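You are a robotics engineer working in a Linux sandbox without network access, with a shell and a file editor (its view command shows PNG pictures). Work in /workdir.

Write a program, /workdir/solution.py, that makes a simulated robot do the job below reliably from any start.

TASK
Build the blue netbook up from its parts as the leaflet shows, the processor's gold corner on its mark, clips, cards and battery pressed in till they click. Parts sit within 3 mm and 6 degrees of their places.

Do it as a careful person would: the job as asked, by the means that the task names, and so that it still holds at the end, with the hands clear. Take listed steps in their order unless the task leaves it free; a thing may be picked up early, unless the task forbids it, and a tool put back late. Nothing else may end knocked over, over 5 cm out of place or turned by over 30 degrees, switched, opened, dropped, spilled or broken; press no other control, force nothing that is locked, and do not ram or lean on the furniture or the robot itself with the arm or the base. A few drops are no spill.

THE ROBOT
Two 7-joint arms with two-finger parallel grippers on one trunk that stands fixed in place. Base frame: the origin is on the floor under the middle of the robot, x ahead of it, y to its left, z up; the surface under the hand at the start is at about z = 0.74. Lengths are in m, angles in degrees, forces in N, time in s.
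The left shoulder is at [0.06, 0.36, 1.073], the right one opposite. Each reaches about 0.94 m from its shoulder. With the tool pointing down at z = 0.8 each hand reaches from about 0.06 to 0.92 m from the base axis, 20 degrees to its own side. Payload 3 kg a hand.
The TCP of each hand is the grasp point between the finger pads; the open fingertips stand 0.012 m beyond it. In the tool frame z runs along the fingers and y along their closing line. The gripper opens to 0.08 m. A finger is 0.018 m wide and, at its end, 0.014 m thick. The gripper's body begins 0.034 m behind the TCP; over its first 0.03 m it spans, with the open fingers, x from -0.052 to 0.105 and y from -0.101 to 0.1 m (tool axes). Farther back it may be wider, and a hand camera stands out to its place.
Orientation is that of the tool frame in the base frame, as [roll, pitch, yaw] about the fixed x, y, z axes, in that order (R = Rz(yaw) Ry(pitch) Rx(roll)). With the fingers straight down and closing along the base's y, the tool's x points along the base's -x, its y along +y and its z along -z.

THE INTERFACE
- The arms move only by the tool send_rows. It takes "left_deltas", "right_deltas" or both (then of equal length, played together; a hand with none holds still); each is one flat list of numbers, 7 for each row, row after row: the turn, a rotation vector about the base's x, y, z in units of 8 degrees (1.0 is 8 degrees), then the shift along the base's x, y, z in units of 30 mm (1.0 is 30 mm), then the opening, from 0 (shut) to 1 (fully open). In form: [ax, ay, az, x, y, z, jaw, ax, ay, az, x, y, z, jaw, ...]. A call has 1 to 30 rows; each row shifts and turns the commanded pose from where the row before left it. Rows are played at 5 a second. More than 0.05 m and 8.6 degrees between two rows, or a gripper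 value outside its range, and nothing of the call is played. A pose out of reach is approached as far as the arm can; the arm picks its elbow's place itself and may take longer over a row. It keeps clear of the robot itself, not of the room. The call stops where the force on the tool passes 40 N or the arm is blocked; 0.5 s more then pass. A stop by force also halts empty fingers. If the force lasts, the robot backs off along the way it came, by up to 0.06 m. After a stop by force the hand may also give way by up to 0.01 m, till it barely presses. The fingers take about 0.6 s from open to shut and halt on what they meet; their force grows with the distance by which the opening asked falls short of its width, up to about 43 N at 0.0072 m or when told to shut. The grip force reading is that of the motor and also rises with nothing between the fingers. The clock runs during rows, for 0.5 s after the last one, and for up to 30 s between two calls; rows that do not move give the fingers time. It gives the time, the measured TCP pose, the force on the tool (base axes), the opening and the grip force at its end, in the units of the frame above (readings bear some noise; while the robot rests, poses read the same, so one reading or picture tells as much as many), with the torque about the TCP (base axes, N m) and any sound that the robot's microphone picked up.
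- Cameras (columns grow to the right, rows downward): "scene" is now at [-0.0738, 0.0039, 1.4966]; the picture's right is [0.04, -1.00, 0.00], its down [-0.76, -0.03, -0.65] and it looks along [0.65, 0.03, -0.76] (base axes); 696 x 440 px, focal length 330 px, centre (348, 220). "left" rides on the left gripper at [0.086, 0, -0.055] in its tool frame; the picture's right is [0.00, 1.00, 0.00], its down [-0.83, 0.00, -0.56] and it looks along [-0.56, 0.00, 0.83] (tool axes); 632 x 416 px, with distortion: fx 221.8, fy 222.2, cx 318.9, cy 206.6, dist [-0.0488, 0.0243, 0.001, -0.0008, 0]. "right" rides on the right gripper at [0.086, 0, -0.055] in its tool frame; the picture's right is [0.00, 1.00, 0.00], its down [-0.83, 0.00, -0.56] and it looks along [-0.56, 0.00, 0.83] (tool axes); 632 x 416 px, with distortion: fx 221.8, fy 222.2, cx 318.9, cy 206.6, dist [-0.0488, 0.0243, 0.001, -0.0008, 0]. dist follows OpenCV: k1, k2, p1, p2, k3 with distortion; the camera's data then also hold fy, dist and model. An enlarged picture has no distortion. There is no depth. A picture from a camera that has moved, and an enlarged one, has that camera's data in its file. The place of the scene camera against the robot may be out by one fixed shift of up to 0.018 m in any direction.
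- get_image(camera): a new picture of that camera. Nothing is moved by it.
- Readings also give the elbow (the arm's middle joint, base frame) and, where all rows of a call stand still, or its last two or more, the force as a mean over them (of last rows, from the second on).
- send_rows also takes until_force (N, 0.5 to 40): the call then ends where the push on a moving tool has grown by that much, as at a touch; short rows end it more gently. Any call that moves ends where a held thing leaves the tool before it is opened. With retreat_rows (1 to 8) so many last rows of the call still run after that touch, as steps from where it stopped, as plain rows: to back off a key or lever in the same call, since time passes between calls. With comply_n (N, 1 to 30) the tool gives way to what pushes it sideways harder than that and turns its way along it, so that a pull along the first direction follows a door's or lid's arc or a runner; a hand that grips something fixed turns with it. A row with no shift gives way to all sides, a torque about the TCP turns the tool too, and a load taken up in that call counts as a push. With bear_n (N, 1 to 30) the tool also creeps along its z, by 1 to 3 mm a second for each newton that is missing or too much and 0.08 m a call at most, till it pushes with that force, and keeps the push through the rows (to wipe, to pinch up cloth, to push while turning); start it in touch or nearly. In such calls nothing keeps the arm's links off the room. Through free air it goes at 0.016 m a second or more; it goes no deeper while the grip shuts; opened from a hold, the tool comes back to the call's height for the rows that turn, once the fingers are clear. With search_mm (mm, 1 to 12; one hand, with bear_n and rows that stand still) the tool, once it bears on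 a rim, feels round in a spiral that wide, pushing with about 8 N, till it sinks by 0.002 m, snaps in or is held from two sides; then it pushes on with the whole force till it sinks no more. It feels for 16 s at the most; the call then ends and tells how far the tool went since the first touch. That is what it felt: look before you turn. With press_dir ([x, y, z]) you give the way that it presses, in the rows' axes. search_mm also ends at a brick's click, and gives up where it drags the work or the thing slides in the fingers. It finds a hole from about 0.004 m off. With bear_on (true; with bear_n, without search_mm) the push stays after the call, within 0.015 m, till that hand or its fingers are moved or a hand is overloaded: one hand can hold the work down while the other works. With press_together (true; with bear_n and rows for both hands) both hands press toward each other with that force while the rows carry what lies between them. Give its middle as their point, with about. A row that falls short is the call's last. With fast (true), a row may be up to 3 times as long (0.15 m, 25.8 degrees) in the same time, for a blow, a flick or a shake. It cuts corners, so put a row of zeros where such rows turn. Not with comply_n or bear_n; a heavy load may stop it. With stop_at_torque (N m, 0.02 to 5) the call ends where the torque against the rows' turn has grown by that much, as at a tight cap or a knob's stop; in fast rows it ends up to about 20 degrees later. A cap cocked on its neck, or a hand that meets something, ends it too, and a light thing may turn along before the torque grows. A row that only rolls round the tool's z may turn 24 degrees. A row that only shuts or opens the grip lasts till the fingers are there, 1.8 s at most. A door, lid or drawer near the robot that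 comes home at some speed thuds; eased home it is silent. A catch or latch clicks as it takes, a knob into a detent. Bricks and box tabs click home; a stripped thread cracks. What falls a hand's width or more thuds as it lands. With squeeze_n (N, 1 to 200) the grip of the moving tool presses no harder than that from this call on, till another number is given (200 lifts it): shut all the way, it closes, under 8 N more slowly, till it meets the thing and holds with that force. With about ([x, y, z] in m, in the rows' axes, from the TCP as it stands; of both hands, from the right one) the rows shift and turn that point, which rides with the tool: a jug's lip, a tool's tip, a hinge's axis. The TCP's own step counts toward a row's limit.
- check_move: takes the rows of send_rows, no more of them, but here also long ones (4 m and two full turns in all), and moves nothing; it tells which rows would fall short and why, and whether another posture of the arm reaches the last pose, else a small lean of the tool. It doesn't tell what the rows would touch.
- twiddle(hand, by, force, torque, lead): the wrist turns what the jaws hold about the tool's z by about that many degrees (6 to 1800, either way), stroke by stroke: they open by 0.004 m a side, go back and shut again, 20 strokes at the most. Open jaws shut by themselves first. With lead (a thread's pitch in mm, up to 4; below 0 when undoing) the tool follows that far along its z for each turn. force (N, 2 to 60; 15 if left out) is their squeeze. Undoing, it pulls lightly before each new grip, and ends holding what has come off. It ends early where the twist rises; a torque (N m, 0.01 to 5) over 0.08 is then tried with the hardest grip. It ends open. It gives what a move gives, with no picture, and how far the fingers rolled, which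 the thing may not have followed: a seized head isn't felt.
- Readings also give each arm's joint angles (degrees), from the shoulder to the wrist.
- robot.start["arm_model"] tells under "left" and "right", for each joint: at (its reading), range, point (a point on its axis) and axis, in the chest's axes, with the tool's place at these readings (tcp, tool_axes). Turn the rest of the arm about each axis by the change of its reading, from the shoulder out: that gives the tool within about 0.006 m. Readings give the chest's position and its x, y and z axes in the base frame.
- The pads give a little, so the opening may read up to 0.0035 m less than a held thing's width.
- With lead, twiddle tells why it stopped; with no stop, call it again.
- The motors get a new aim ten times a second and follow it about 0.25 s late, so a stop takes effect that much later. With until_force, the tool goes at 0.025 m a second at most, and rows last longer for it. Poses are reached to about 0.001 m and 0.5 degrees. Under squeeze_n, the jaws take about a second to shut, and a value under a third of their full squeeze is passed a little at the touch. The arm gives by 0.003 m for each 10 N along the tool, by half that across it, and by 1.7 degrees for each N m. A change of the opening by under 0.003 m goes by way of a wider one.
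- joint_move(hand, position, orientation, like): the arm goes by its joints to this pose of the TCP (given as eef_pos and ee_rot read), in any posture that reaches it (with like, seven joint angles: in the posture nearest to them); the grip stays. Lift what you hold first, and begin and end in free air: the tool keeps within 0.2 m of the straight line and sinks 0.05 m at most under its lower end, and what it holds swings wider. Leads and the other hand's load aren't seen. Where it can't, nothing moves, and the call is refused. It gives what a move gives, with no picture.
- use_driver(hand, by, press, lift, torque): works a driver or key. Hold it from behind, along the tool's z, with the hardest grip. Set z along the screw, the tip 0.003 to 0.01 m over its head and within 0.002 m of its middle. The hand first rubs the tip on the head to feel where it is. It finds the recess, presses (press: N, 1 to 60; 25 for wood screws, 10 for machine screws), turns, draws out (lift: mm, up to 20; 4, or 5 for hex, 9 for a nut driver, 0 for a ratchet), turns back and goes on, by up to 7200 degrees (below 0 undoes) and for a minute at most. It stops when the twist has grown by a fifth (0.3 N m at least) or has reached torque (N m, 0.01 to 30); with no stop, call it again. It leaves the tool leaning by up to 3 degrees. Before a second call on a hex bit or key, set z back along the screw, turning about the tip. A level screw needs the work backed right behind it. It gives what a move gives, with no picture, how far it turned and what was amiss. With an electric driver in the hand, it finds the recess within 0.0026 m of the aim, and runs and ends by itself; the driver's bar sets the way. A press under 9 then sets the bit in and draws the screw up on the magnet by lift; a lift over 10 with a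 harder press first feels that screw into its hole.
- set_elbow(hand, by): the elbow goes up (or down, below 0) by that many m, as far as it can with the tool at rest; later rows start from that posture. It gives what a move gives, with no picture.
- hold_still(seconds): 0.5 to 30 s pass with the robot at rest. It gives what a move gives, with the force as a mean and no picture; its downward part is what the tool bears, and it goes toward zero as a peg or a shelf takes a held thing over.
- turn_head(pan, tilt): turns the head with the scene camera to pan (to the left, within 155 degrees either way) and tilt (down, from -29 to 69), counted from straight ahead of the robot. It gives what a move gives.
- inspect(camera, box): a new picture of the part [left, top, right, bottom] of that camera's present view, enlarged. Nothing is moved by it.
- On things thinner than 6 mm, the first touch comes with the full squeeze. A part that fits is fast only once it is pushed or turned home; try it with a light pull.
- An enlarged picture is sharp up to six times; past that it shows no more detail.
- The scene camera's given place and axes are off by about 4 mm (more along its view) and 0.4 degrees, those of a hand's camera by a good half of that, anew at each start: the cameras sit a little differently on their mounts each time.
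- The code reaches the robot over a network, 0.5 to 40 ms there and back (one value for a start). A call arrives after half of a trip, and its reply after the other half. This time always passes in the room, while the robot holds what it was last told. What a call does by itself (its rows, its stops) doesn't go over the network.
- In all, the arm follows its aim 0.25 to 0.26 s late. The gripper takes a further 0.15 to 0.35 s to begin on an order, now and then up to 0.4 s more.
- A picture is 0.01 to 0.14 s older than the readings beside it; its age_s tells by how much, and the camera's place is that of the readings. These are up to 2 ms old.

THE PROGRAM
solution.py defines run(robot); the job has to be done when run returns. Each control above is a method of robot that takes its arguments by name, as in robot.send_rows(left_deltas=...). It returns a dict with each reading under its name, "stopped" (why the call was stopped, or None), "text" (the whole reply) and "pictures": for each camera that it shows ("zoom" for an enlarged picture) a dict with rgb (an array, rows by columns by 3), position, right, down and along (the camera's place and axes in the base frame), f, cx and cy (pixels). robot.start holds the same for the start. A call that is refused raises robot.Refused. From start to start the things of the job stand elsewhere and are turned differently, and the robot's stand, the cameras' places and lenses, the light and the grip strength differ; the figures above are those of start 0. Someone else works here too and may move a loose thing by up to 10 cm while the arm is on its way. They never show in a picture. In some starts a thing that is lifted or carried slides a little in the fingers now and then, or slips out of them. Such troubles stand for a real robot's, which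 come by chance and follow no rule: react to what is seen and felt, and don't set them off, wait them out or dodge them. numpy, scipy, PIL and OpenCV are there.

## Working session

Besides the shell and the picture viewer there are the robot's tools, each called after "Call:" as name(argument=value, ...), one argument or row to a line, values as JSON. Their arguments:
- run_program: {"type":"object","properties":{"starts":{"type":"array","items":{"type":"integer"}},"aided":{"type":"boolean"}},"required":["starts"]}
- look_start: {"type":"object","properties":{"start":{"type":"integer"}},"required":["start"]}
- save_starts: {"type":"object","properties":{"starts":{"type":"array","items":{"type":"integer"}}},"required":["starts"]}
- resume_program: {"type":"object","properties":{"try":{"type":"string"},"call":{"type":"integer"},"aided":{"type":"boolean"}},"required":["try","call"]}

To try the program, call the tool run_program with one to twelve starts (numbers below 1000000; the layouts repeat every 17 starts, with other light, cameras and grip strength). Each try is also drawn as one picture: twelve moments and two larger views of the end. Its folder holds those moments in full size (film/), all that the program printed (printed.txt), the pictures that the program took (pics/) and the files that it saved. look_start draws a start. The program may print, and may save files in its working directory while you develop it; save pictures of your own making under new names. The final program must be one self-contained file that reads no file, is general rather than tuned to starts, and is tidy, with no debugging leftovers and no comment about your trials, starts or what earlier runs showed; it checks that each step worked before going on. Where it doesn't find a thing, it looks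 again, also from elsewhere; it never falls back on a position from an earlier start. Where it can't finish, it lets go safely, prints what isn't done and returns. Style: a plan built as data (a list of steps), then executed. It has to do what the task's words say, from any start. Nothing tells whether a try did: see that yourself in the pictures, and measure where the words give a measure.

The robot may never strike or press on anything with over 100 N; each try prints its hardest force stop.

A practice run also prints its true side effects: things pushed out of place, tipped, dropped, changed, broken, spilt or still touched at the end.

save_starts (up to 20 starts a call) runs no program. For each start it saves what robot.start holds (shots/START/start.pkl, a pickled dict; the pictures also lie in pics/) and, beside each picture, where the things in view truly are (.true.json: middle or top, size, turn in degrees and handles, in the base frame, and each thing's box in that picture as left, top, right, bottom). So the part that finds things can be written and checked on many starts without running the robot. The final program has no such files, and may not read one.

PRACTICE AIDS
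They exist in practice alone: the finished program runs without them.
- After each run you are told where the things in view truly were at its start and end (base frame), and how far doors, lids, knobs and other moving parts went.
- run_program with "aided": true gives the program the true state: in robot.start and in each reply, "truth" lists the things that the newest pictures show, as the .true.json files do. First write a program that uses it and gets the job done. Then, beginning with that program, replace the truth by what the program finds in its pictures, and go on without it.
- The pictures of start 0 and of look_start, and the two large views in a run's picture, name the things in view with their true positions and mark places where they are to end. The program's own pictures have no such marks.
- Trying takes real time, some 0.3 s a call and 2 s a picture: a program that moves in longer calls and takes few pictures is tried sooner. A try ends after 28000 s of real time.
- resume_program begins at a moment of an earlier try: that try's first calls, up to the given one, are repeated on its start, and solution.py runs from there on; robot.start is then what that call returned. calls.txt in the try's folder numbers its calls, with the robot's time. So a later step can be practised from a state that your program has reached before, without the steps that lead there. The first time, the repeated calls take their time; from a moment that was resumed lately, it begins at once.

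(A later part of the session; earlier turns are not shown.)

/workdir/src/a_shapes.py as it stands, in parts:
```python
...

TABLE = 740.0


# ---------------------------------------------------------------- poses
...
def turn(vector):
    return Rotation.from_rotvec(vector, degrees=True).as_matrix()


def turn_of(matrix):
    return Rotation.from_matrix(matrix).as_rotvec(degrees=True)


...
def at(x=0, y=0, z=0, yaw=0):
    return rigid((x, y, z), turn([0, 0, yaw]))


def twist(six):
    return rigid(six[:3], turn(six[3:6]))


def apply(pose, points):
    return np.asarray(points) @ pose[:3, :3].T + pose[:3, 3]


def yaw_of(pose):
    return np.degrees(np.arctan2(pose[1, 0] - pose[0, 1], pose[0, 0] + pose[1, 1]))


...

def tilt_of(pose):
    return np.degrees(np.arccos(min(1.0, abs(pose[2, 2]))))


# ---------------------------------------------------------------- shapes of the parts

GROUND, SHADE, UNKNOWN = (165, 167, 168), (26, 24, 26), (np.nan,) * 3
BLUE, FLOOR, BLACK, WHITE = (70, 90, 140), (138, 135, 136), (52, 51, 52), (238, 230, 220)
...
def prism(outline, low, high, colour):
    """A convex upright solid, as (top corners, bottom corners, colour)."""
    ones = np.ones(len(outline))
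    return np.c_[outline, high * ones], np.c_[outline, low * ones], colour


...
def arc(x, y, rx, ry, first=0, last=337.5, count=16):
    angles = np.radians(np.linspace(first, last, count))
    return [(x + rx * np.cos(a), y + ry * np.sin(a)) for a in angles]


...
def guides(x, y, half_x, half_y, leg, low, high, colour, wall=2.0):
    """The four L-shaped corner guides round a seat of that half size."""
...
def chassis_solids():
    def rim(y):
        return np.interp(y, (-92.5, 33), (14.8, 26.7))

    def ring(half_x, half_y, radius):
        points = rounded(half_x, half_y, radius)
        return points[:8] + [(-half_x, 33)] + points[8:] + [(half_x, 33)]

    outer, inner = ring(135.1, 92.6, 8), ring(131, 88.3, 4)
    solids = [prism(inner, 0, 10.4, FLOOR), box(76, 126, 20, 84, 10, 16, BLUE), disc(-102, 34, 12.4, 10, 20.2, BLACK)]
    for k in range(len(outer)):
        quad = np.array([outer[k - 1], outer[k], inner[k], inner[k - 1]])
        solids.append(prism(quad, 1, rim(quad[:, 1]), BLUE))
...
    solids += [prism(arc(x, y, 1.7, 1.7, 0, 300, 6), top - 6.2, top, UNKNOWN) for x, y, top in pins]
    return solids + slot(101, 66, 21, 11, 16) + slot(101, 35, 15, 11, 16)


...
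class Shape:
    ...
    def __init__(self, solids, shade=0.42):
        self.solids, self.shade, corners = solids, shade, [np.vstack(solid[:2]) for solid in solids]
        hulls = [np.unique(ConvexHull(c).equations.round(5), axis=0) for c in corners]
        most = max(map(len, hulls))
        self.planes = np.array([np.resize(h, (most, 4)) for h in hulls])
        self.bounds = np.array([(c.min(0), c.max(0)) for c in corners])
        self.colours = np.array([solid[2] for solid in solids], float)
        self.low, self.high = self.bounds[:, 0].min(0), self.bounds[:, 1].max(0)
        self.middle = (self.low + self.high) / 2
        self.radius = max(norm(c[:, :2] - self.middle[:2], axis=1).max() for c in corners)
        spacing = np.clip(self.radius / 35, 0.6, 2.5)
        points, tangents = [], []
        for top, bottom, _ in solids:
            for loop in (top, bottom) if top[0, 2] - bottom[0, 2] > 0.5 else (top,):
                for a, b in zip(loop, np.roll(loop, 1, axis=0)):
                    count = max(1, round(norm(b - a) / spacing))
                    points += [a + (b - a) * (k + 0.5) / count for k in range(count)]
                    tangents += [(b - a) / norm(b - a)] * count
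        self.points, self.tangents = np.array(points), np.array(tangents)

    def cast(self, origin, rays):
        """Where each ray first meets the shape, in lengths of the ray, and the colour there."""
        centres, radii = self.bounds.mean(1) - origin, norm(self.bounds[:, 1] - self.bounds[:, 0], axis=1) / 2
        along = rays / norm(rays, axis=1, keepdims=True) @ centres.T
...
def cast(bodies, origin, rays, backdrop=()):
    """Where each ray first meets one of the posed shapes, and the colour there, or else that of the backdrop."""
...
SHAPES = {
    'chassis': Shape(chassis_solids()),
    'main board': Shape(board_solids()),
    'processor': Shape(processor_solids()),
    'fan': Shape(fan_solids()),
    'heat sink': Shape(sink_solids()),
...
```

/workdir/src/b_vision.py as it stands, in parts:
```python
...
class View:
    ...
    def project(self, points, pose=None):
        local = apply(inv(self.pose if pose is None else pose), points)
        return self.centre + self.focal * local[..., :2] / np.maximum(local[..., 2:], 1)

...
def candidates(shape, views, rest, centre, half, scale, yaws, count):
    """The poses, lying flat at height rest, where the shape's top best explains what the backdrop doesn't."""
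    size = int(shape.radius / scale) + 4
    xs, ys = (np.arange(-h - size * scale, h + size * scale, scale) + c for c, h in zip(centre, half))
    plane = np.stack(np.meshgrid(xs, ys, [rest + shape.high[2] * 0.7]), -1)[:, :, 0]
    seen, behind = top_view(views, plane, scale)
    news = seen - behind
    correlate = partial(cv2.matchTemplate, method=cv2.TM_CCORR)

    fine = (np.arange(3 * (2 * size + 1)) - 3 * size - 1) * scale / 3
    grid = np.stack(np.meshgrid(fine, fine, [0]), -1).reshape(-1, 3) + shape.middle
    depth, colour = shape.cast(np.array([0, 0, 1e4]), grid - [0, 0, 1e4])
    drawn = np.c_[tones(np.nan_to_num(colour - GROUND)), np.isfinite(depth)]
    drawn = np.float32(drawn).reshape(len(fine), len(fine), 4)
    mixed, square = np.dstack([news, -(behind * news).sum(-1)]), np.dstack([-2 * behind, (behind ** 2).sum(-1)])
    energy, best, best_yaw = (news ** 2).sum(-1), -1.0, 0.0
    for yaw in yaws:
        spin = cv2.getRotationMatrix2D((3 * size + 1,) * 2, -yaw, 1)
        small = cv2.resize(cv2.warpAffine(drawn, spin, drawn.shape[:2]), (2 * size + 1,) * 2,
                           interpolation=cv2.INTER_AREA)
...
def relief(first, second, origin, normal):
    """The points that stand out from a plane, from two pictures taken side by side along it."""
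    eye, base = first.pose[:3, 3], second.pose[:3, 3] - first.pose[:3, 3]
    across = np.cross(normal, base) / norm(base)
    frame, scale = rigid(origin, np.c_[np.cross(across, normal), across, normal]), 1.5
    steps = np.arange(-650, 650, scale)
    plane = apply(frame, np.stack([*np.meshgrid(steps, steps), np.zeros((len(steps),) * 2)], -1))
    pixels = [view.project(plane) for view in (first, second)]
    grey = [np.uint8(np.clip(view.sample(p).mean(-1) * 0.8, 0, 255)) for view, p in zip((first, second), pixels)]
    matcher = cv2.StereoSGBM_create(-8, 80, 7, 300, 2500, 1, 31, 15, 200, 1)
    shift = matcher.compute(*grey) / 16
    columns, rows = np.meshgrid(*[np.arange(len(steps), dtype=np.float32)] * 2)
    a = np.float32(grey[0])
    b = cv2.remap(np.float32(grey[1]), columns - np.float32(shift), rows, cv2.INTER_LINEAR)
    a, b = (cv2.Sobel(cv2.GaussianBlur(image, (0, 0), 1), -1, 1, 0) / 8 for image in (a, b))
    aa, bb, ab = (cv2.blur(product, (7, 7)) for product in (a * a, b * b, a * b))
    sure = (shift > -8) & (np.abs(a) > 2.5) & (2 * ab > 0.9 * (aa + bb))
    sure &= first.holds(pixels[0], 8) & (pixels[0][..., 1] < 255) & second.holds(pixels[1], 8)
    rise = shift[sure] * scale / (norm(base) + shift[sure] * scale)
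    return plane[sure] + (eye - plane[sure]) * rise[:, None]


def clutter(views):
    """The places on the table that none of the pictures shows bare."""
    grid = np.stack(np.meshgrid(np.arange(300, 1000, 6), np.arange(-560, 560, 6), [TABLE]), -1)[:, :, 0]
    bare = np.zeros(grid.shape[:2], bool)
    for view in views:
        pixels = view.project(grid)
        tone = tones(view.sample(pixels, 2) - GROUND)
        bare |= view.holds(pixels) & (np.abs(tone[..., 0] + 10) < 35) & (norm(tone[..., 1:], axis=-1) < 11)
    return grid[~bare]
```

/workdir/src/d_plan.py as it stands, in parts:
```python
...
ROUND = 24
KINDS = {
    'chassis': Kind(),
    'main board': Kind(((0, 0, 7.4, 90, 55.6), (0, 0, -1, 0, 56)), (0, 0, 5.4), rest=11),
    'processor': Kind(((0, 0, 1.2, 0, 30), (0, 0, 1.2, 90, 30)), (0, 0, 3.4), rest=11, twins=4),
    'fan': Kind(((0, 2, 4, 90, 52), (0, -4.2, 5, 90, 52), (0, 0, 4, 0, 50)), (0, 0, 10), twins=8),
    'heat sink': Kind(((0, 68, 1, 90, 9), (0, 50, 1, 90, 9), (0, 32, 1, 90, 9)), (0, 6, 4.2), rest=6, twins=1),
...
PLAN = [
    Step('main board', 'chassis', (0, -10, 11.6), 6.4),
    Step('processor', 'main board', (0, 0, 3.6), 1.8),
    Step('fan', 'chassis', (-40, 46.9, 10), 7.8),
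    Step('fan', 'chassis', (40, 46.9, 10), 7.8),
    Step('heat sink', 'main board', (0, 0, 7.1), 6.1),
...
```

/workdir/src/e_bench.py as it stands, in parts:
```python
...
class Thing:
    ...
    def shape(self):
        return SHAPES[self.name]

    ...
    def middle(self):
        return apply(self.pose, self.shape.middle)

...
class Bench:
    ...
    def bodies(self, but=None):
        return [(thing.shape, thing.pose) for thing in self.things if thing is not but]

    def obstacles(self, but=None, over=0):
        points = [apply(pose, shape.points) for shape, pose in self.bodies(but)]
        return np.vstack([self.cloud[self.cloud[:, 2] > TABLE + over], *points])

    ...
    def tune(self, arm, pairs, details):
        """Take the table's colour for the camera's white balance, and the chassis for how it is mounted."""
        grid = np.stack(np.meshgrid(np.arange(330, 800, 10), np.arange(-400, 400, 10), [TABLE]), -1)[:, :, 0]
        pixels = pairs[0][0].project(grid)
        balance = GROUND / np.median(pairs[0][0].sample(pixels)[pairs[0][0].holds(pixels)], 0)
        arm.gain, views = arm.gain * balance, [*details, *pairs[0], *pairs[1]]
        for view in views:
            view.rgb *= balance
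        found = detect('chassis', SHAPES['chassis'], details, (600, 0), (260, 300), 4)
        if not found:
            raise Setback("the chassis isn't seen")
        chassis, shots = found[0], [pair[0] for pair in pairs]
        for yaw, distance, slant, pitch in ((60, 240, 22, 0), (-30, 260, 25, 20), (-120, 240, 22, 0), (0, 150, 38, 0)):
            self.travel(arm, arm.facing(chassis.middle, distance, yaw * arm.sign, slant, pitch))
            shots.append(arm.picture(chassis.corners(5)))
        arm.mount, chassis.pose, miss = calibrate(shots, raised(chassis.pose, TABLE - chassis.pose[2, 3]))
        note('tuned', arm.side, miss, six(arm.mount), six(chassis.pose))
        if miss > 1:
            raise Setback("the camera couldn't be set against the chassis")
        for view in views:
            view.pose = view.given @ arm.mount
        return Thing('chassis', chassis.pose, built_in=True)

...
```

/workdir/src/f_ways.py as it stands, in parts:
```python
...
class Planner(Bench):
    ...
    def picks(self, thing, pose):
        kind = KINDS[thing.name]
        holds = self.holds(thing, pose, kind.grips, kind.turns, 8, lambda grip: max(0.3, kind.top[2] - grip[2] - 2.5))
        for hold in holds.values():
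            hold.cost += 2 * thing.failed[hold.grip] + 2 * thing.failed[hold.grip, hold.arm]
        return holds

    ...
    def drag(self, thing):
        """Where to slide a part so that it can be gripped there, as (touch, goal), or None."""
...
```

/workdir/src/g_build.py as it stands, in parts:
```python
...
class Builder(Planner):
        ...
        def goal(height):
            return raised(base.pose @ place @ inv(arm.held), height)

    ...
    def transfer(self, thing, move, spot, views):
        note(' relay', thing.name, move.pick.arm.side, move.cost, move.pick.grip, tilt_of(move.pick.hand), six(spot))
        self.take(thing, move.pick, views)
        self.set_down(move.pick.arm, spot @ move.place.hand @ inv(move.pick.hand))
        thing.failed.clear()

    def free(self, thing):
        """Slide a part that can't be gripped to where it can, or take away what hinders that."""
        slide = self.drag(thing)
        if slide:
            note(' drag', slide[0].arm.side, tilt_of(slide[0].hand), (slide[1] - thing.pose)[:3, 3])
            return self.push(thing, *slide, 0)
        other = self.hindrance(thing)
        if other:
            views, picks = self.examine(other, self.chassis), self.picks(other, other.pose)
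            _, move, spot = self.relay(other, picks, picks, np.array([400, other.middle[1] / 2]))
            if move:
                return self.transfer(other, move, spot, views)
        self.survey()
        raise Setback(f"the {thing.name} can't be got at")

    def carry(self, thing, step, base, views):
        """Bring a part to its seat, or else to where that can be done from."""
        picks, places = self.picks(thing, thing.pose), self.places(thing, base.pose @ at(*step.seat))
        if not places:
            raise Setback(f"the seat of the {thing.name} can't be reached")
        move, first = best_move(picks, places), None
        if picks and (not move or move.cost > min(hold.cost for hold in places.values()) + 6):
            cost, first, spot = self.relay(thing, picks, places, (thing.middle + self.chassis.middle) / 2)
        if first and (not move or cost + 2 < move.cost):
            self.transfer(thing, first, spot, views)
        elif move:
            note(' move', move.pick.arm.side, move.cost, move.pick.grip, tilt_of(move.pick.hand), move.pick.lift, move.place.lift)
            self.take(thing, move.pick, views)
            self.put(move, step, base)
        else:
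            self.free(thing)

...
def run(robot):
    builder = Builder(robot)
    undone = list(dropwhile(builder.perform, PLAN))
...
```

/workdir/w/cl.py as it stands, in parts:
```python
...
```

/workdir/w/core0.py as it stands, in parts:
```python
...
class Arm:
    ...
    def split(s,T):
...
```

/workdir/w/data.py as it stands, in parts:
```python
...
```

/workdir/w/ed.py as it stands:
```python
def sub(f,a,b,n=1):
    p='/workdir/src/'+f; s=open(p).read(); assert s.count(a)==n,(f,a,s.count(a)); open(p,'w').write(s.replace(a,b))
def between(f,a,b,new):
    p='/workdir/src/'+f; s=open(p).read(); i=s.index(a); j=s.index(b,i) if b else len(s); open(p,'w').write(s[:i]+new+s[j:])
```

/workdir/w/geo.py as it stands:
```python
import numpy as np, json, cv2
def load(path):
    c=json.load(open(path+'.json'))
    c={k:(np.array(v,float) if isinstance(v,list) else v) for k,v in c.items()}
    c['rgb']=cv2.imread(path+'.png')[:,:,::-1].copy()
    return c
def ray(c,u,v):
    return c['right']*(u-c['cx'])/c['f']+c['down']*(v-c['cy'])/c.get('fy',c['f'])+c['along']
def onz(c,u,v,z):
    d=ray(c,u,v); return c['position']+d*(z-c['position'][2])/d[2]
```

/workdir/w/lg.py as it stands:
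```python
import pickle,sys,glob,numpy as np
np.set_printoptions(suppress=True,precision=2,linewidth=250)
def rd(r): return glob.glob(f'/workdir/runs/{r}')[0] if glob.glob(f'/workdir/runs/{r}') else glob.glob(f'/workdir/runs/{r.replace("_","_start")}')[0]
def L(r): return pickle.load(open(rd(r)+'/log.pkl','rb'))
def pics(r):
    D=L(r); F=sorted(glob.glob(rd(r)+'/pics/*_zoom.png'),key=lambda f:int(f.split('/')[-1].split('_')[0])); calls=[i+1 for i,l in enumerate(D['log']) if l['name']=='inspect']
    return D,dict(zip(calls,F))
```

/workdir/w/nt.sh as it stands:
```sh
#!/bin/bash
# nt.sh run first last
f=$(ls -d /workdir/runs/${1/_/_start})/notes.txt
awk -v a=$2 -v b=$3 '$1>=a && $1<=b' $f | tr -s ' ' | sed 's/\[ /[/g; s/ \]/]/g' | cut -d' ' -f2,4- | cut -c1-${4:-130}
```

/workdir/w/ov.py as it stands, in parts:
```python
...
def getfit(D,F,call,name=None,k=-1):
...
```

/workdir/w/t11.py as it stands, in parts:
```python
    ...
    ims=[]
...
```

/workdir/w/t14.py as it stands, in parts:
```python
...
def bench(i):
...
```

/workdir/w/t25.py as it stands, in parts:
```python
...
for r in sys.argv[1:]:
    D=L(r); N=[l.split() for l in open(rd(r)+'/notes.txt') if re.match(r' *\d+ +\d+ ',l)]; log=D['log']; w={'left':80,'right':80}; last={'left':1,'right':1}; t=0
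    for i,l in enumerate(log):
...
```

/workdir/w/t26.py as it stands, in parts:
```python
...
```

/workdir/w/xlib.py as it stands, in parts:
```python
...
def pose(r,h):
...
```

```bash
cd /workdir/w && export OMP_NUM_THREADS=1 && python3 - <<'E'
from ed import *
sub('a_shapes.py','''    pins = [(-121, 56, 23.2), (-85, 72, 23.2), *((x, 26.1, 19) for x in (-62, -18, 18, 62)),
            *((x, -66, 19) for x in (-124, -86, 86, 124))]
    solids += [prism(arc(x, y, 1.7, 1.7, 0, 300, 6), top - 6.2, top, UNKNOWN) for x, y, top in pins]
''','''    pins = [(-121, 56, 1.7, 23.2), (-85, 72, 1.7, 23.2), (-121, 56, 3.8, 17), (-85, 72, 3.8, 17),
            (-121, 72, 2.5, 17), (-85, 56, 2.5, 17), (112, 10, 1.7, 19), (-112, 10, 1.7, 19), (-112, -30, 1.7, 19),
            *((x, 26.1, 1.7, 19) for x in (-62, -18, 18, 62)), *((x, -66, 1.7, 19) for x in (-124, -86, 86, 124))]
    solids += [prism(arc(x, y, r, r, 0, 300, 6), top - 6.2, top, UNKNOWN) for x, y, r, top in pins]
    solids += guides(0, -64, 75.3, 21.3, 10, 10, 14.5, UNKNOWN)
''')
sub('a_shapes.py','''        self.points, self.tangents = np.array(points), np.array(tangents)
''','''        self.points, self.tangents = np.array(points), np.array(tangents)
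        rays = level_grid(*(np.arange(self.low[k], self.high[k], 6) for k in (0, 1)), -FAR).reshape(-1, 3)
        depth = self.cast(np.array([0, 0, FAR]), rays)[0]
        self.surface = np.vstack([self.points, (rays * depth[:, None] + [0, 0, FAR])[np.isfinite(depth)]])
''') if False else None
sub('a_shapes.py','''        self.points, self.tangents = np.array(points), np.array(tangents)
''','''        self.points, self.tangents = np.array(points), np.array(tangents)
        grid = level_grid(*(np.arange(self.low[k] + 3, self.high[k], 6) for k in (0, 1)), 0).reshape(-1, 3)
        grid[:, 2] = ZENITH[2] * (1 - self.cast(ZENITH, grid - ZENITH)[0])
        self.surface = np.vstack([self.points, grid[np.isfinite(grid[:, 2])]])
''')
sub('a_shapes.py','TABLE = 740.0\n','TABLE = 740.0\nZENITH = np.array([0, 0, 1e4])\n')
sub('a_shapes.py','''def tilt_of(pose):
    return np.degrees(np.arccos(min(1.0, abs(pose[2, 2]))))
''','''def tilt_of(pose):
    return np.degrees(np.arccos(min(1.0, abs(pose[2, 2]))))


def level_grid(xs, ys, z):
    return np.stack(np.meshgrid(xs, ys, [float(z)]), -1)[:, :, 0]
''')
sub('b_vision.py',"plane = np.stack(np.meshgrid(xs, ys, [rest + shape.high[2] * 0.7]), -1)[:, :, 0]","plane = level_grid(xs, ys, rest + shape.high[2] * 0.7)")
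sub('b_vision.py','''    grid = np.stack(np.meshgrid(fine, fine, [0]), -1).reshape(-1, 3) + shape.middle
    depth, colour = shape.cast(np.array([0, 0, 1e4]), grid - [0, 0, 1e4])''','''    depth, colour = shape.cast(ZENITH, level_grid(fine, fine, 0).reshape(-1, 3) + shape.middle - ZENITH)''')
sub('b_vision.py',"apply(frame, np.stack([*np.meshgrid(steps, steps), np.zeros((len(steps),) * 2)], -1))","apply(frame, level_grid(steps, steps, 0))")
sub('b_vision.py',"np.stack(np.meshgrid(np.arange(300, 1000, 6), np.arange(-560, 560, 6), [TABLE]), -1)[:, :, 0]","level_grid(range(300, 1000, 6), range(-560, 560, 6), TABLE)")
sub('e_bench.py','''        grid = np.stack(np.meshgrid(np.arange(330, 800, 10), np.arange(-400, 400, 10), [TABLE]), -1)[:, :, 0]
        pixels = pairs[0][0].project(grid)''','''        pixels = pairs[0][0].project(level_grid(range(330, 800, 10), range(-400, 400, 10), TABLE))''')
sub('e_bench.py',"[apply(pose, shape.points) for shape, pose in self.bodies(but)]","[apply(pose, shape.surface) for shape, pose in self.bodies(but)]")
E
python3 t26.py; cat t14.py | head -30; python3 - <<'E'
from ov import *
D,F=pics('020_3'); ims=[]
for c in (166,195):
    f=getfit(D,F,c,'chassis')
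    for v in f['views'][:2]:
        im=np.clip(v.rgb,0,255).astype(np.uint8).copy()
        for p in v.project(apply(f['pose'],SHAPES['chassis'].points)): cv2.circle(im,tuple(p.round().astype(int).tolist()),1,(255,0,0),-1)
        ims.append(im)
f=getfit(D,F,122,'chassis'); v=f['views'][0]; im=np.clip(v.rgb,0,255).astype(np.uint8).copy()
for p in v.project(apply(f['pose'],SHAPES['chassis'].points)): cv2.circle(im,tuple(p.round().astype(int).tolist()),0,(255,0,0),-1)
ims.append(im)
f=getfit(D,F,134,'chassis'); v=f['views'][0]; im=np.clip(v.rgb,0,255).astype(np.uint8).copy()
for p in v.project(apply(f['pose'],SHAPES['chassis'].points)): cv2.circle(im,tuple(p.round().astype(int).tolist()),0,(255,0,0),-1)
ims.append(im)
grid('a',ims,3)
E
```

```text
main board     rim 6.4  90: 0.0/0.0/0.0/0.0/0.0   0: 0.0/0.0/0.0/0.0/0.0
processor      rim 1.8  0: 0.6/0.6/0.6/0.6/0.6   90: 2.2/2.2/2.2/2.2/2.2
fan            rim 7.8  90: 0.0/0.0/3.0/3.0/3.0   90: 0.0/0.0/0.0/0.0/0.0   0: 4.2/12.7/12.7/12.7/12.7
fan            rim 7.8  90: 8.6/8.6/8.6/8.6/8.6   90: 1.0/1.0/7.6/7.6/7.6   0: 4.2/12.7/12.7/12.7/12.7
heat sink      rim 6.1  90: 0.3/0.3/0.3/0.3/0.3   90: 0.3/0.3/0.3/0.3/0.3   90: 0.3/0.3/0.3/0.3/0.3
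clip           rim 4.5  0: 0.0/0.0/0.0/0.0/0.0   45: 1.0/1.0/1.0/1.0/1.0   90: 1.0/1.0/1.0/1.0/1.0   135: 1.0/1.0/1.0/1.0/1.0
clip           rim 4.5  0: 0.0/0.0/0.0/0.0/0.0   45: 1.0/1.0/1.0/1.0/1.0   90: 1.0/1.0/1.0/1.0/1.0   135: 1.0/1.0/1.0/1.0/1.0
memory module  rim 2.6  0: 3.1/3.1/3.1/3.1/3.1   90: 10.0/10.0/10.0/10.0/10.0
memory module  rim 2.6  0: 3.1/3.1/3.1/3.1/3.1   90: 10.0/10.0/10.0/10.0/10.0
wireless card  rim 2.6  0: 0.7/0.7/0.7/0.7/0.7   90: 6.4/6.4/6.4/6.4/6.4
storage card   rim 2.6  0: 6.4/6.4/6.4/6.4/6.4   90: 6.4/6.4/6.4/6.4/6.4
clock cell     rim 2.2  0: 1.4/1.4/1.4/1.4/1.4   45: 1.4/1.4/4.4/4.4/4.4   90: 1.4/1.4/1.4/7.9/7.9   135: 1.4/1.4/1.4/1.4/1.4
USB board      rim 6.2  90: 2.5/6.0/6.0/6.0/6.0   0: 9.4/9.4/9.4/9.4/9.4
speaker        rim 7.8  0: 0.7/0.7/0.7/0.7/0.7   90: 4.0/4.0/4.0/4.0/4.0
speaker        rim 7.8  0: 0.7/0.7/0.7/0.7/0.7   90: 4.0/4.0/4.0/4.0/4.0
battery        rim 4.5  0: 2.0/5.7/5.7/5.7/5.7   0: 2.0/2.0/2.0/5.7/5.7
# offline: planner on the surveyed layouts
from t11 import *
import dev
def note(*a): pass
dev.note=note
class FakeRobot: pass
def bench(i):
    r=FakeRobot(); r.start=pickle.load(open(f'/workdir/shots/{i}/start.pkl','rb')); b=Planner(r)
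    try: b.things,b.cloud,b.marks=pickle.load(open(f'/tmp/c{i}.pkl','rb')); b.things=[Thing(*t) for t in b.things]; b.chassis=b.things[0]; return b
    except FileNotFoundError: pass
    S=survey(i); b.tune=lambda *a: Thing('chassis',C[i],True)
    def overlook(arm,shift=0):
        h=arm.side[0]; g=gain_of(S[h+'wide450_0']); f=lambda k:hv(S[h+k],g,C[i,h])
        return [(f(f'wide{x}_0'),f(f'wide{x}_1')) for x in (450,640)],[f(k) for k in ('half450_0','half450_1','half640_0','half640_1')]
    b.overlook=overlook; b.survey(); pickle.dump(([(t.name,t.pose,t.built_in,t.merit) for t in b.things],b.cloud,b.marks),open(f'/tmp/c{i}.pkl','wb')); return b
def show(m): return '%s%.0f'%(m.pick.arm.side[0],m.cost)+('p%.0f'%tilt_of(m.pick.hand) if tilt_of(m.pick.hand)>1 else '')+('d%.0f'%m.place.lift if m.place.lift>1.5 else '')
if __name__=='__main__':
  for i in map(int,sys.argv[1:]):
    b=bench(i); line=[]; T=truth(i); t0=time.time()
    for step in PLAN:
        base=next(t for t in b.things if t.name==step.base); loose=[t for t in b.things if t.name==step.part and not t.built_in]
        if not loose: line.append(step.part[:4]+' MISSING'); continue
        t=loose[0]; goal=base.pose@at(*step.seat)
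        ok=[x for x in T if NAMES[t.name] in x['name'] and norm(np.array(x['centre'][:2])*1000-t.middle[:2])<10]
        tag=step.part[:3]+('' if ok or t.name=='battery' else '?')+' '
        try: b.standpoints_round(b.arm_for(t),t.middle,150+.7*t.shape.radius,26)
        except Setback: tag+='NOVIEW '
        try:
          for _ in range(4):
            picks,places=b.picks(t,t.pose),b.places(t,goal); m=best_move(picks,places)
```

View /workdir/w/a.png

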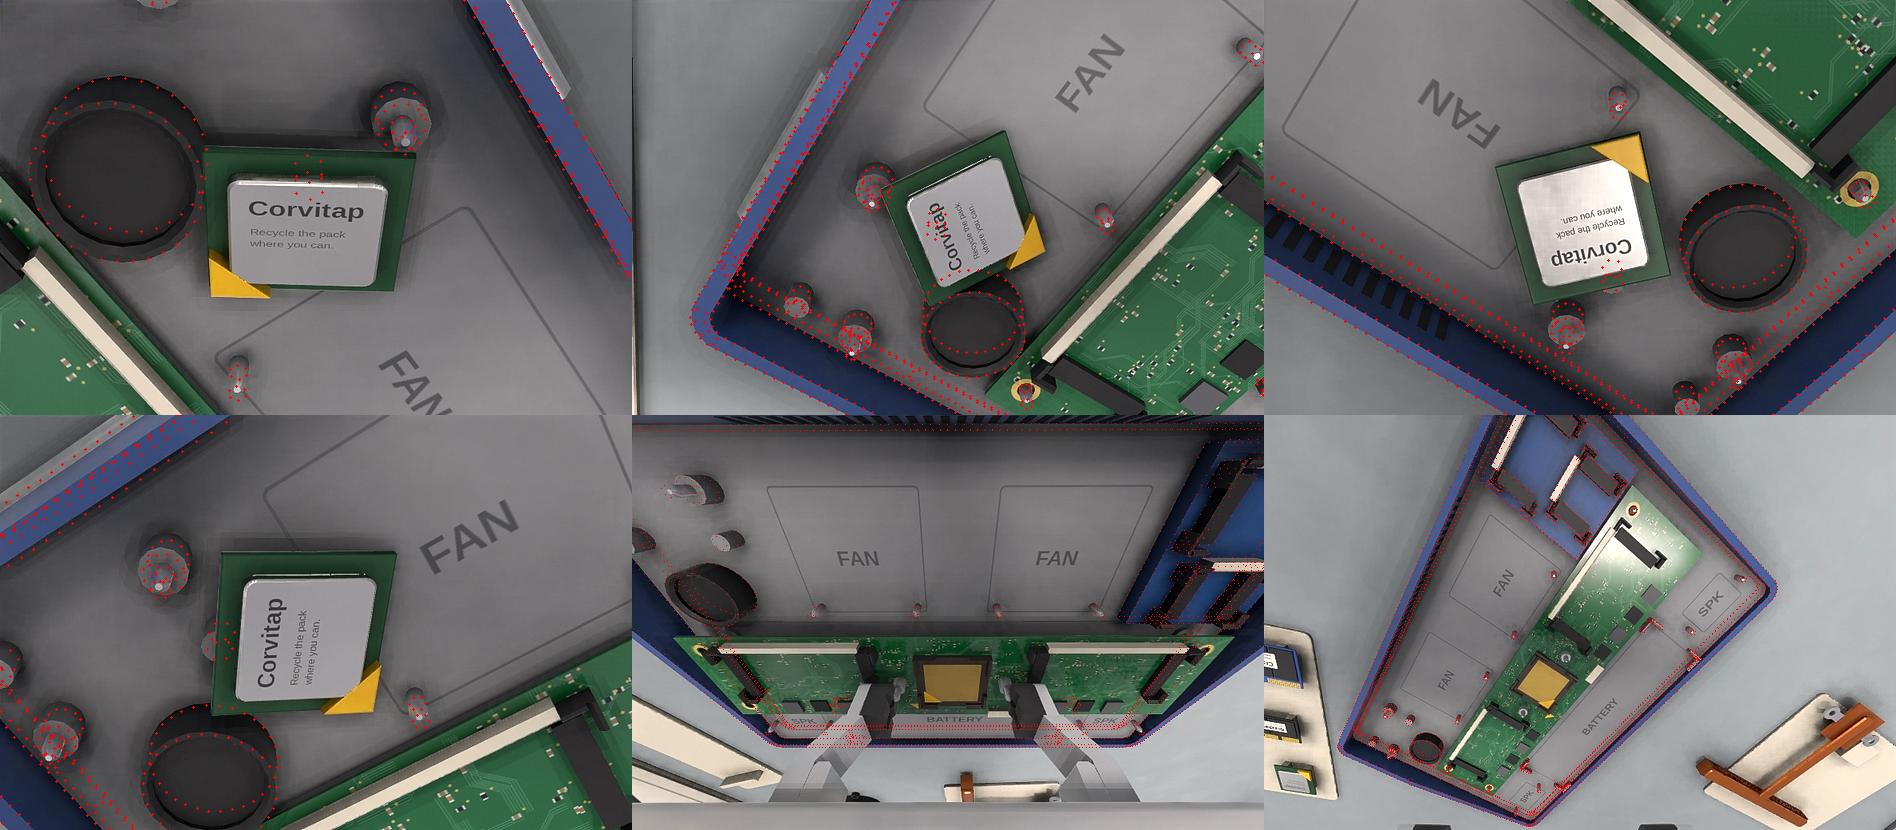

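```bash
cd /workdir/w && export OMP_NUM_THREADS=1 && cat > t27.py <<'E'
from t14 import *
from scipy.optimize import linprog
import multiprocessing as mp
def settle(b,t,x,y,yaw,rng):
    S=t.shape; pts=np.vstack([b.obstacles(t,500),level_grid(np.arange(x-90,x+90,4),np.arange(y-90,y+90,4),740).reshape(-1,3)])
    for _ in range(12):
        P=at(x,y,0,yaw)@at(*-S.middle[:2]); q=apply(inv(P),pts); m=(np.abs(q[:,:2]-S.middle[:2])<(S.high-S.low)[:2]/2).all(1); q=q[m]
        if KINDS[t.name].turns==ROUND: q=q[norm(q[:,:2],axis=1)<S.radius]
        A=np.c_[q[:,:2]-S.middle[:2],np.ones(len(q))]; r=linprog([0,0,1],A_ub=-A,b_ub=-q[:,2],bounds=[(-2,2),(-2,2),(None,None)]).x
        g=norm(r[:2])
        if g<0.55: break
        d=turn([0,0,yaw])[:2,:2]@(-r[:2]/g)*3; x+=d[0]; y+=d[1]
    else: return None
    ax=np.array([r[1],-r[0],0])/(g+1e-9)*np.degrees(np.arctan(g))
    return at(x,y,r[2],yaw)@twist([0,0,0,*ax])@at(*-S.middle[:2],-S.low[2])
def job(i):
    b=bench(i); rng=np.random.default_rng(i); out=[]
    for step in PLAN:
        base=next(t for t in b.things if t.name==step.base); loose=[t for t in b.things if t.name==step.part and not t.built_in]
        if not loose: continue
        t=loose[0]; goal=base.pose@at(*step.seat); p0=t.pose
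        if step.part not in('main board','heat sink','battery'):
          for _ in range(2):
            d=p0[:2,3]-goal[:2,3]; xy=goal[:2,3]+d/norm(d)*rng.uniform(0,1)**1.5*90+rng.normal(0,10,2)
            p=settle(b,t,*xy,yaw_of(goal)+rng.normal(0,35),rng)
            if p is None: continue
            t.pose=p; miss=inv(goal)@p
            res='seat' if norm(miss[:2,3])<6 and norm(turn_of(miss[:3,:3]))<15 else 'pick' if b.picks(t,p) else 'pinch' if hasattr(b,'pinch') and b.pinch(t) else 'drag' if b.drag(t) else 'NONE'
            out.append((i,step.part,res,(inv(b.chassis.pose)@p)[:3,3].round(),round(tilt_of(p))))
        t.pose,t.built_in=goal,True
    return out
if __name__=='__main__':
    with mp.Pool(2) as pool: R=sum(pool.map(job,map(int,sys.argv[1:])),[])
    print(Counter(r[2] for r in R))
    for r in sorted(R,key=lambda r:r[1]):
        if r[2]=='NONE': print(r)
E
ls /tmp/c*.pkl | tr '\n' ' '; time timeout 560 python3 t27.py 0 1 3 4 5 6
```

```text
/tmp/c0.pkl /tmp/c1.pkl /tmp/c10.pkl /tmp/c11.pkl /tmp/c12.pkl /tmp/c13.pkl /tmp/c14.pkl /tmp/c15.pkl /tmp/c16.pkl /tmp/c2.pkl /tmp/c3.pkl /tmp/c4.pkl /tmp/c5.pkl /tmp/c6.pkl /tmp/c7.pkl /tmp/c8.pkl /tmp/c9.pkl Counter({'pick': 140, 'drag': 6, 'NONE': 5, 'seat': 3})
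(0, 'clip', 'NONE', array([11., 15., 13.]), 0)
(1, 'clock cell', 'NONE', array([-79.,  44.,  10.]), 0)
(4, 'clock cell', 'NONE', array([-97.,  58.,  10.]), 0)
(4, 'clock cell', 'NONE', array([-77.,  32.,  10.]), 0)
(3, 'memory module', 'NONE', array([55.,  7., 17.]), 8)
real	0m23.039s
user	0m41.752s
sys	0m0.573s
```

```bash
cd /workdir/w && python3 - <<'E'
from ed import *
sub('g_build.py','''        picks, places = self.picks(thing, thing.pose), self.places(thing, base.pose @ at(*step.seat))
''','''        picks = {key: hold for key, hold in self.picks(thing, thing.pose).items() if thing.failed[hold.grip] < 2}
        places = self.places(thing, base.pose @ at(*step.seat))
''')
sub('g_build.py','''        slide = self.drag(thing)
        if slide:''','''        thing.failed.clear()
        slide = self.drag(thing)
        if slide:''')
E
ls *.png | head -40; ls ../runs/002_start0/pics ../runs/003_start0/pics | head -80 | tr '\n' ' '
```

```text
a.png
all0.png
all1.png
b.png
c.png
d.png
../runs/002_start0/pics: 000_left.json 000_left.png 000_right.json 000_right.png 000_scene.json 000_scene.png 003_scene.json 003_scene.png 004_zoom.json 004_zoom.png 005_zoom.json 005_zoom.png 007_left.json 007_left.png 008_zoom.json 008_zoom.png  ../runs/003_start0/pics: 000_left.json 000_left.png 000_right.json 000_right.png 000_scene.json 000_scene.png 003_left.json 003_left.png 004_zoom.json 004_zoom.png 005_zoom.json 005_zoom.png 006_zoom.json 006_zoom.png 007_zoom.json 007_zoom.png 008_zoom.json 008_zoom.png 009_zoom.json 009_zoom.png 010_zoom.json 010_zoom.png 011_zoom.json 011_zoom.png 012_zoom.json 012_zoom.png 013_zoom.json 013_zoom.png 014_zoom.json 014_zoom.png 015_zoom.json 015_zoom.png 016_zoom.json 016_zoom.png 
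```

```bash
cd /workdir/w && python3 - <<'E'
from data import grid
from PIL import Image; import numpy as np
fs=['../runs/002_start0/pics/008_zoom.png']+['../runs/003_start0/pics/%03d_zoom.png'%k for k in (4,5,6,7,8)]
grid('a',[np.array(Image.open(f).convert('RGB').resize((632,416))) for f in fs],3)
E
```

```text
(no output)
```

View /workdir/w/a.png

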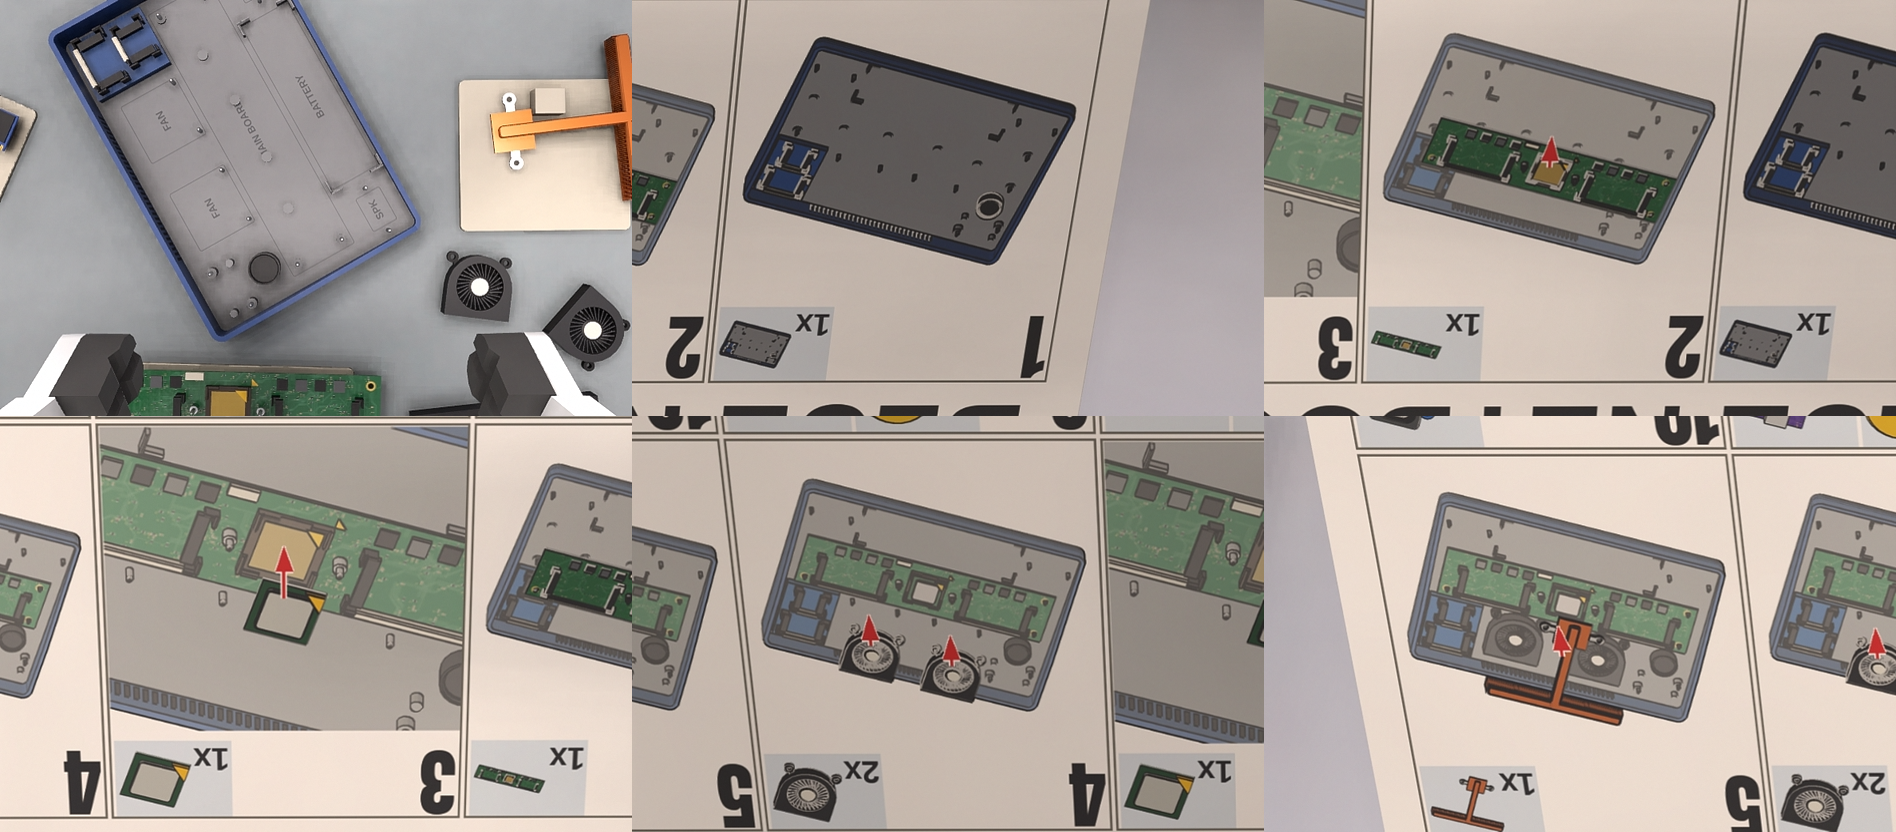

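```bash
cd /workdir/w && python3 - <<'E'
from data import grid
from PIL import Image; import numpy as np
fs=['../runs/003_start0/pics/%03d_zoom.png'%k for k in (9,10,11,12,13,14)]
grid('a',[np.array(Image.open(f).convert('RGB').resize((632,416)).rotate(180)) for f in fs],3)
E
```

```text
(no output)
```

View /workdir/w/a.png

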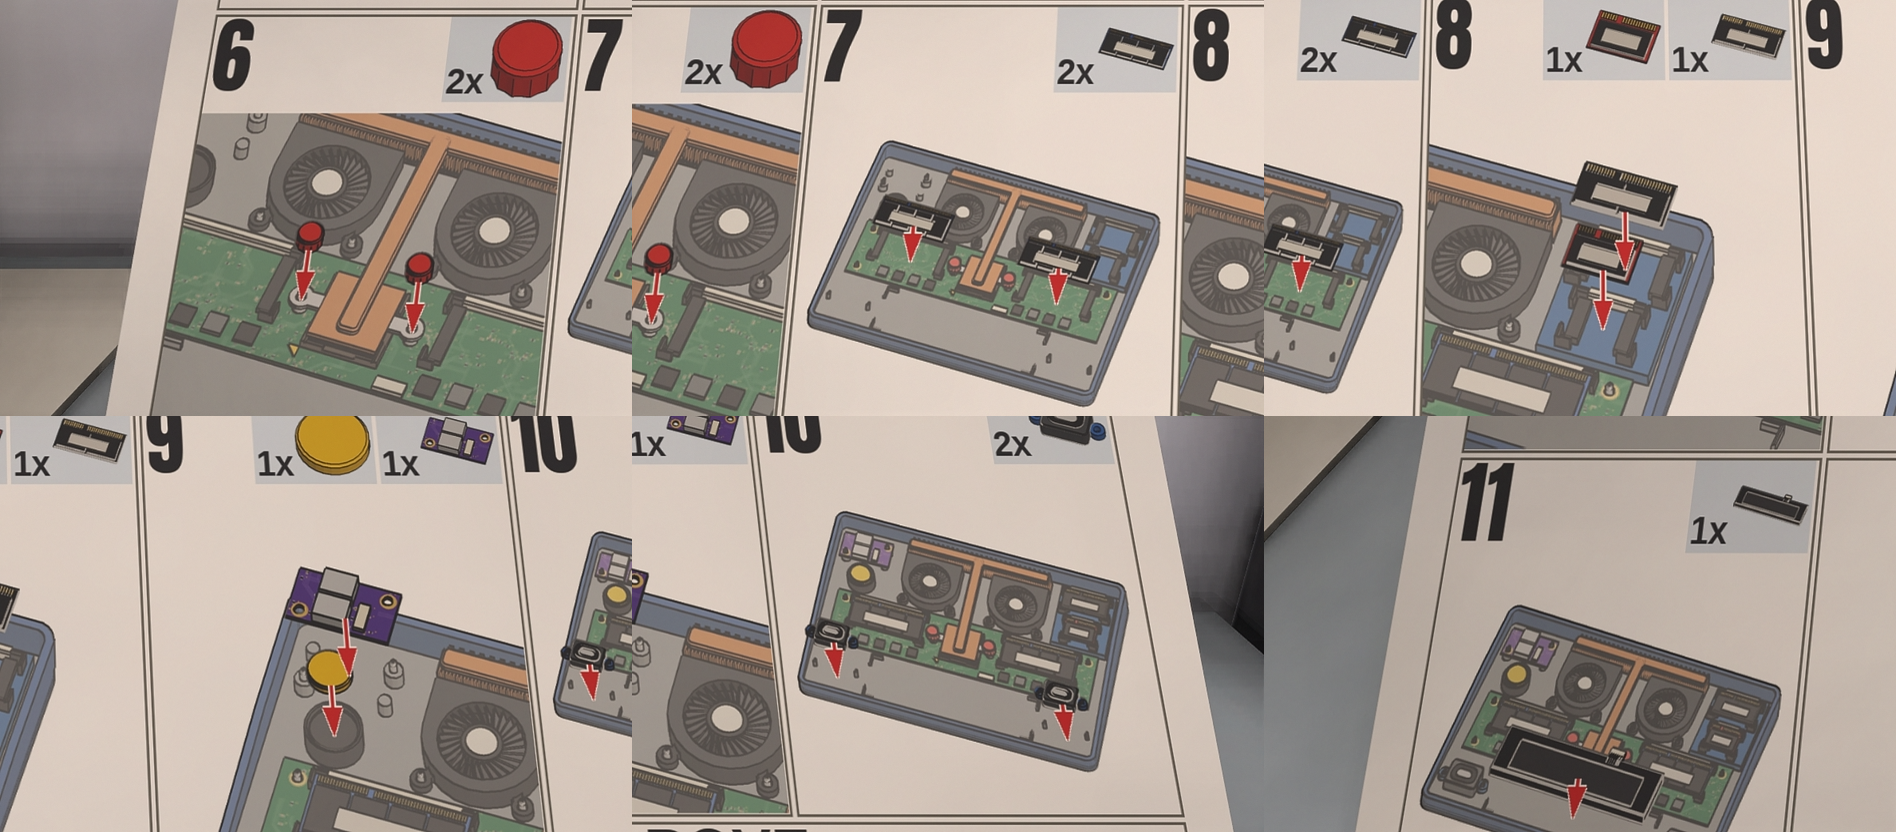

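```bash
cd /workdir/w && cat > snd.py <<'E'
from lg import *
import collections,re
for r in sorted(sum((glob.glob(f'/workdir/runs/{a}_start*') for a in sys.argv[1:]),[])):
    r=r.split('/')[-1]; D=L(r); N=[l.split() for l in open(rd(r)+'/notes.txt') if re.match(r' *\d+ +\d+ STEP',l)]; o=[]
    for i,l in enumerate(D['log']):
        h=l['reply'].get('heard')
        if h: o.append(([n for n in N if int(n[0])<=i][-1][3][:4]+':'+re.sub(r'[^a-z ]','',h).strip()[-14:]).replace(' ','_'))
    print(r,' '.join(o))
E
python3 snd.py 016 020; ls ../runs/020_start0 ../runs/020_start0/film
```

```text
016_start1 clip:snap clip:snap memo:snap memo:snap wire:snap stor:snap batt:snap
016_start11 clip:snap clip:snap memo:snap memo:snap wire:snap stor:snap batt:snap
016_start16 clip:snap clip:snap memo:snap memo:snap wire:snap stor:snap batt:snap
016_start4 clip:snap clip:snap memo:snap memo:snap wire:snap stor:snap batt:snap
016_start7 clip:snap clip:snap memo:snap memo:snap wire:snap stor:snap batt:snap batt:pop
016_start8 clip:snap clip:snap memo:snap memo:snap wire:snap stor:snap batt:snap
020_start0 clip:snap clip:snap memo:snap memo:snap wire:snap stor:snap batt:snap
020_start12 clip:snap clip:snap memo:snap memo:snap wire:snap stor:snap batt:snap
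020_start2 clip:snap clip:snap memo:snap memo:snap wire:snap stor:snap batt:snap
020_start3 
020_start5 clip:snap clip:snap memo:snap memo:snap wire:snap stor:snap batt:snap
020_start9 clip:snap clip:snap memo:snap memo:snap wire:snap stor:snap batt:snap
../runs/020_start0:
calls.txt
film
film.png
log.pkl
notes.txt
pics
printed.txt
solution.py

../runs/020_start0/film:
00_0s.png
01_36s.png
02_74s.png
03_140s.png
04_202s.png
05_304s.png
06_423s.png
07_614s.png
08_846s.png
09_1003s.png
10_1176s.png
11_1344s.png
```

```bash
cd /workdir/w && ./nt.sh 016_7 640 760 150 | tail -14; python3 - <<'E'
from lg import *
D=L('016_7'); n=len(D['log']); print(n)
for i,l in enumerate(D['log']):
    if i>n-16 and l['reply'].get('heard'): print(i+1,[x for x in l['reply']['text'].split('\n') if 'heard' in x or 'sound' in x or 'pop' in x])
E
N=$(wc -l < ../runs/016_start7/calls.txt); python3 - <<E
import subprocess; from lg import *
n=len(L('016_7')['log']); print(subprocess.run(['python3','cl.py','016_7',str(n-11),str(n)],capture_output=True,text=True).stdout)
E
grep -l -i "pop" ../runs/*/notes.txt; python3 snd.py 012 011 010 009 | grep pop
```

```text
709 seat speaker [0.08 0.2 -0.6 -0.17 -0.69 -0.25] True
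709 STEP battery (0, -64, 10)
718 examine battery left 0.67 [818.42 291.41 0.03 2.63 -0.14 -8.] 2.63
718 move left 2.08 (-25, 0, 5, 0, 42) 8.00 0 0.16
722 three [818.46 291.36 -0.05 2.61 -0.1 -7.98]
722 close 0.70 [0.46 -0.24 0.05] -0.00
726 grip False -0.60 [0.31 -0.56 -0.28 -0.02 0.1 -0.17] [1.1 -0.6 -0.2]
733 in hand 0.81 [0.16 -0.12 -0.22 -0.11 -0.31 0.37]
733 follow 0.83 [0.33 0.34 0.15]
737 in hand 0.74 [0.16 -0.03 -0.55 -0.16 -0.6 0.24]
737 follow 0.82 [-1.63 -0.38 -0.22]
739 lower 0.16 [0.38 0.48 3.42 0.04 -0.21 0.] [-0.5 0.3 -0.9] 0
740 lower 0.16 [0.39 -0.03 2.01 0.05 -0.21 0.1] [-0.1 -1.2 -0.7] 0
741 lower 0.16 [-0.25 0.23 -0.23 -0.16 -0.41 0.] [0.3 -1. 1.2] 1
745
741 ['heard: snap']
742 ['heard: pop']
734 l 4 [  1.   0. -16.] [ 1. -0. -0.] -> [505.  41. 777.] [180.   7.  92.] w41.4 J    
735 r 1 [0 0 0] [0 0 0] -> [ 330. -500. 1002.] [-180.    0.  180.] w25.3 J    
736 pic
737 pic
738 l 1 [-1.  2.  0.] [0. 0. 0.] -> [504.  44. 778.] [180.   7.  92.] w41.4 J    
739 l 11 [  0.   0. -11.] [0. 0. 0.] -> [504.  43. 772.] [180.   8.  92.] w41.4 J  stopped in row 7 (left hand): the force on the tool changed by as much  
740 l 6 [ 0.  0. -6.] [0. 0. 0.] -> [504.  43. 771.] [180.   8.  92.] w41.4 J  stopped in row 6 (left hand): the force on the tool changed by as much  
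741 l 4 [ 0.  0. -4.] [0. 0. 0.] -> [504.  44. 768.] [180.   8.  92.] w41.4 J  stopped in row 4 (left hand): the force on the tool changed by as much snap 
742 l 1 [0. 0. 0.] [0. 0. 0.] -> [504.  44. 768.] [180.   8.  92.] w45.0 J   pop 
743 l 5 [ 0.  0. 35.] [0. 0. 0.] -> [504.  45. 804.] [180.   8.  92.] w45.0 J    
744 l 12 [ 16. 215. 138.] [ 7.  7. 88.] -> [519. 258. 941.] [-180.   -0. -180.] w45.0 J    
745 l 1 [0 0 0] [0 0 0] -> [ 329.  500. 1003.] [180.   0. 180.] w45.0 J    
Traceback (most recent call last):
  File "/workdir/w/snd.py", line 4, in <module>
    r=r.split('/')[-1]; D=L(r); N=[l.split() for l in open(rd(r)+'/notes.txt') if re.match(r' *\d+ +\d+ STEP',l)]; o=[]
                                                      ~~~~^^^^^^^^^^^^^^^^^^^^
FileNotFoundError: [Errno 2] No such file or directory: '/workdir/runs/009_start10/notes.txt'
```

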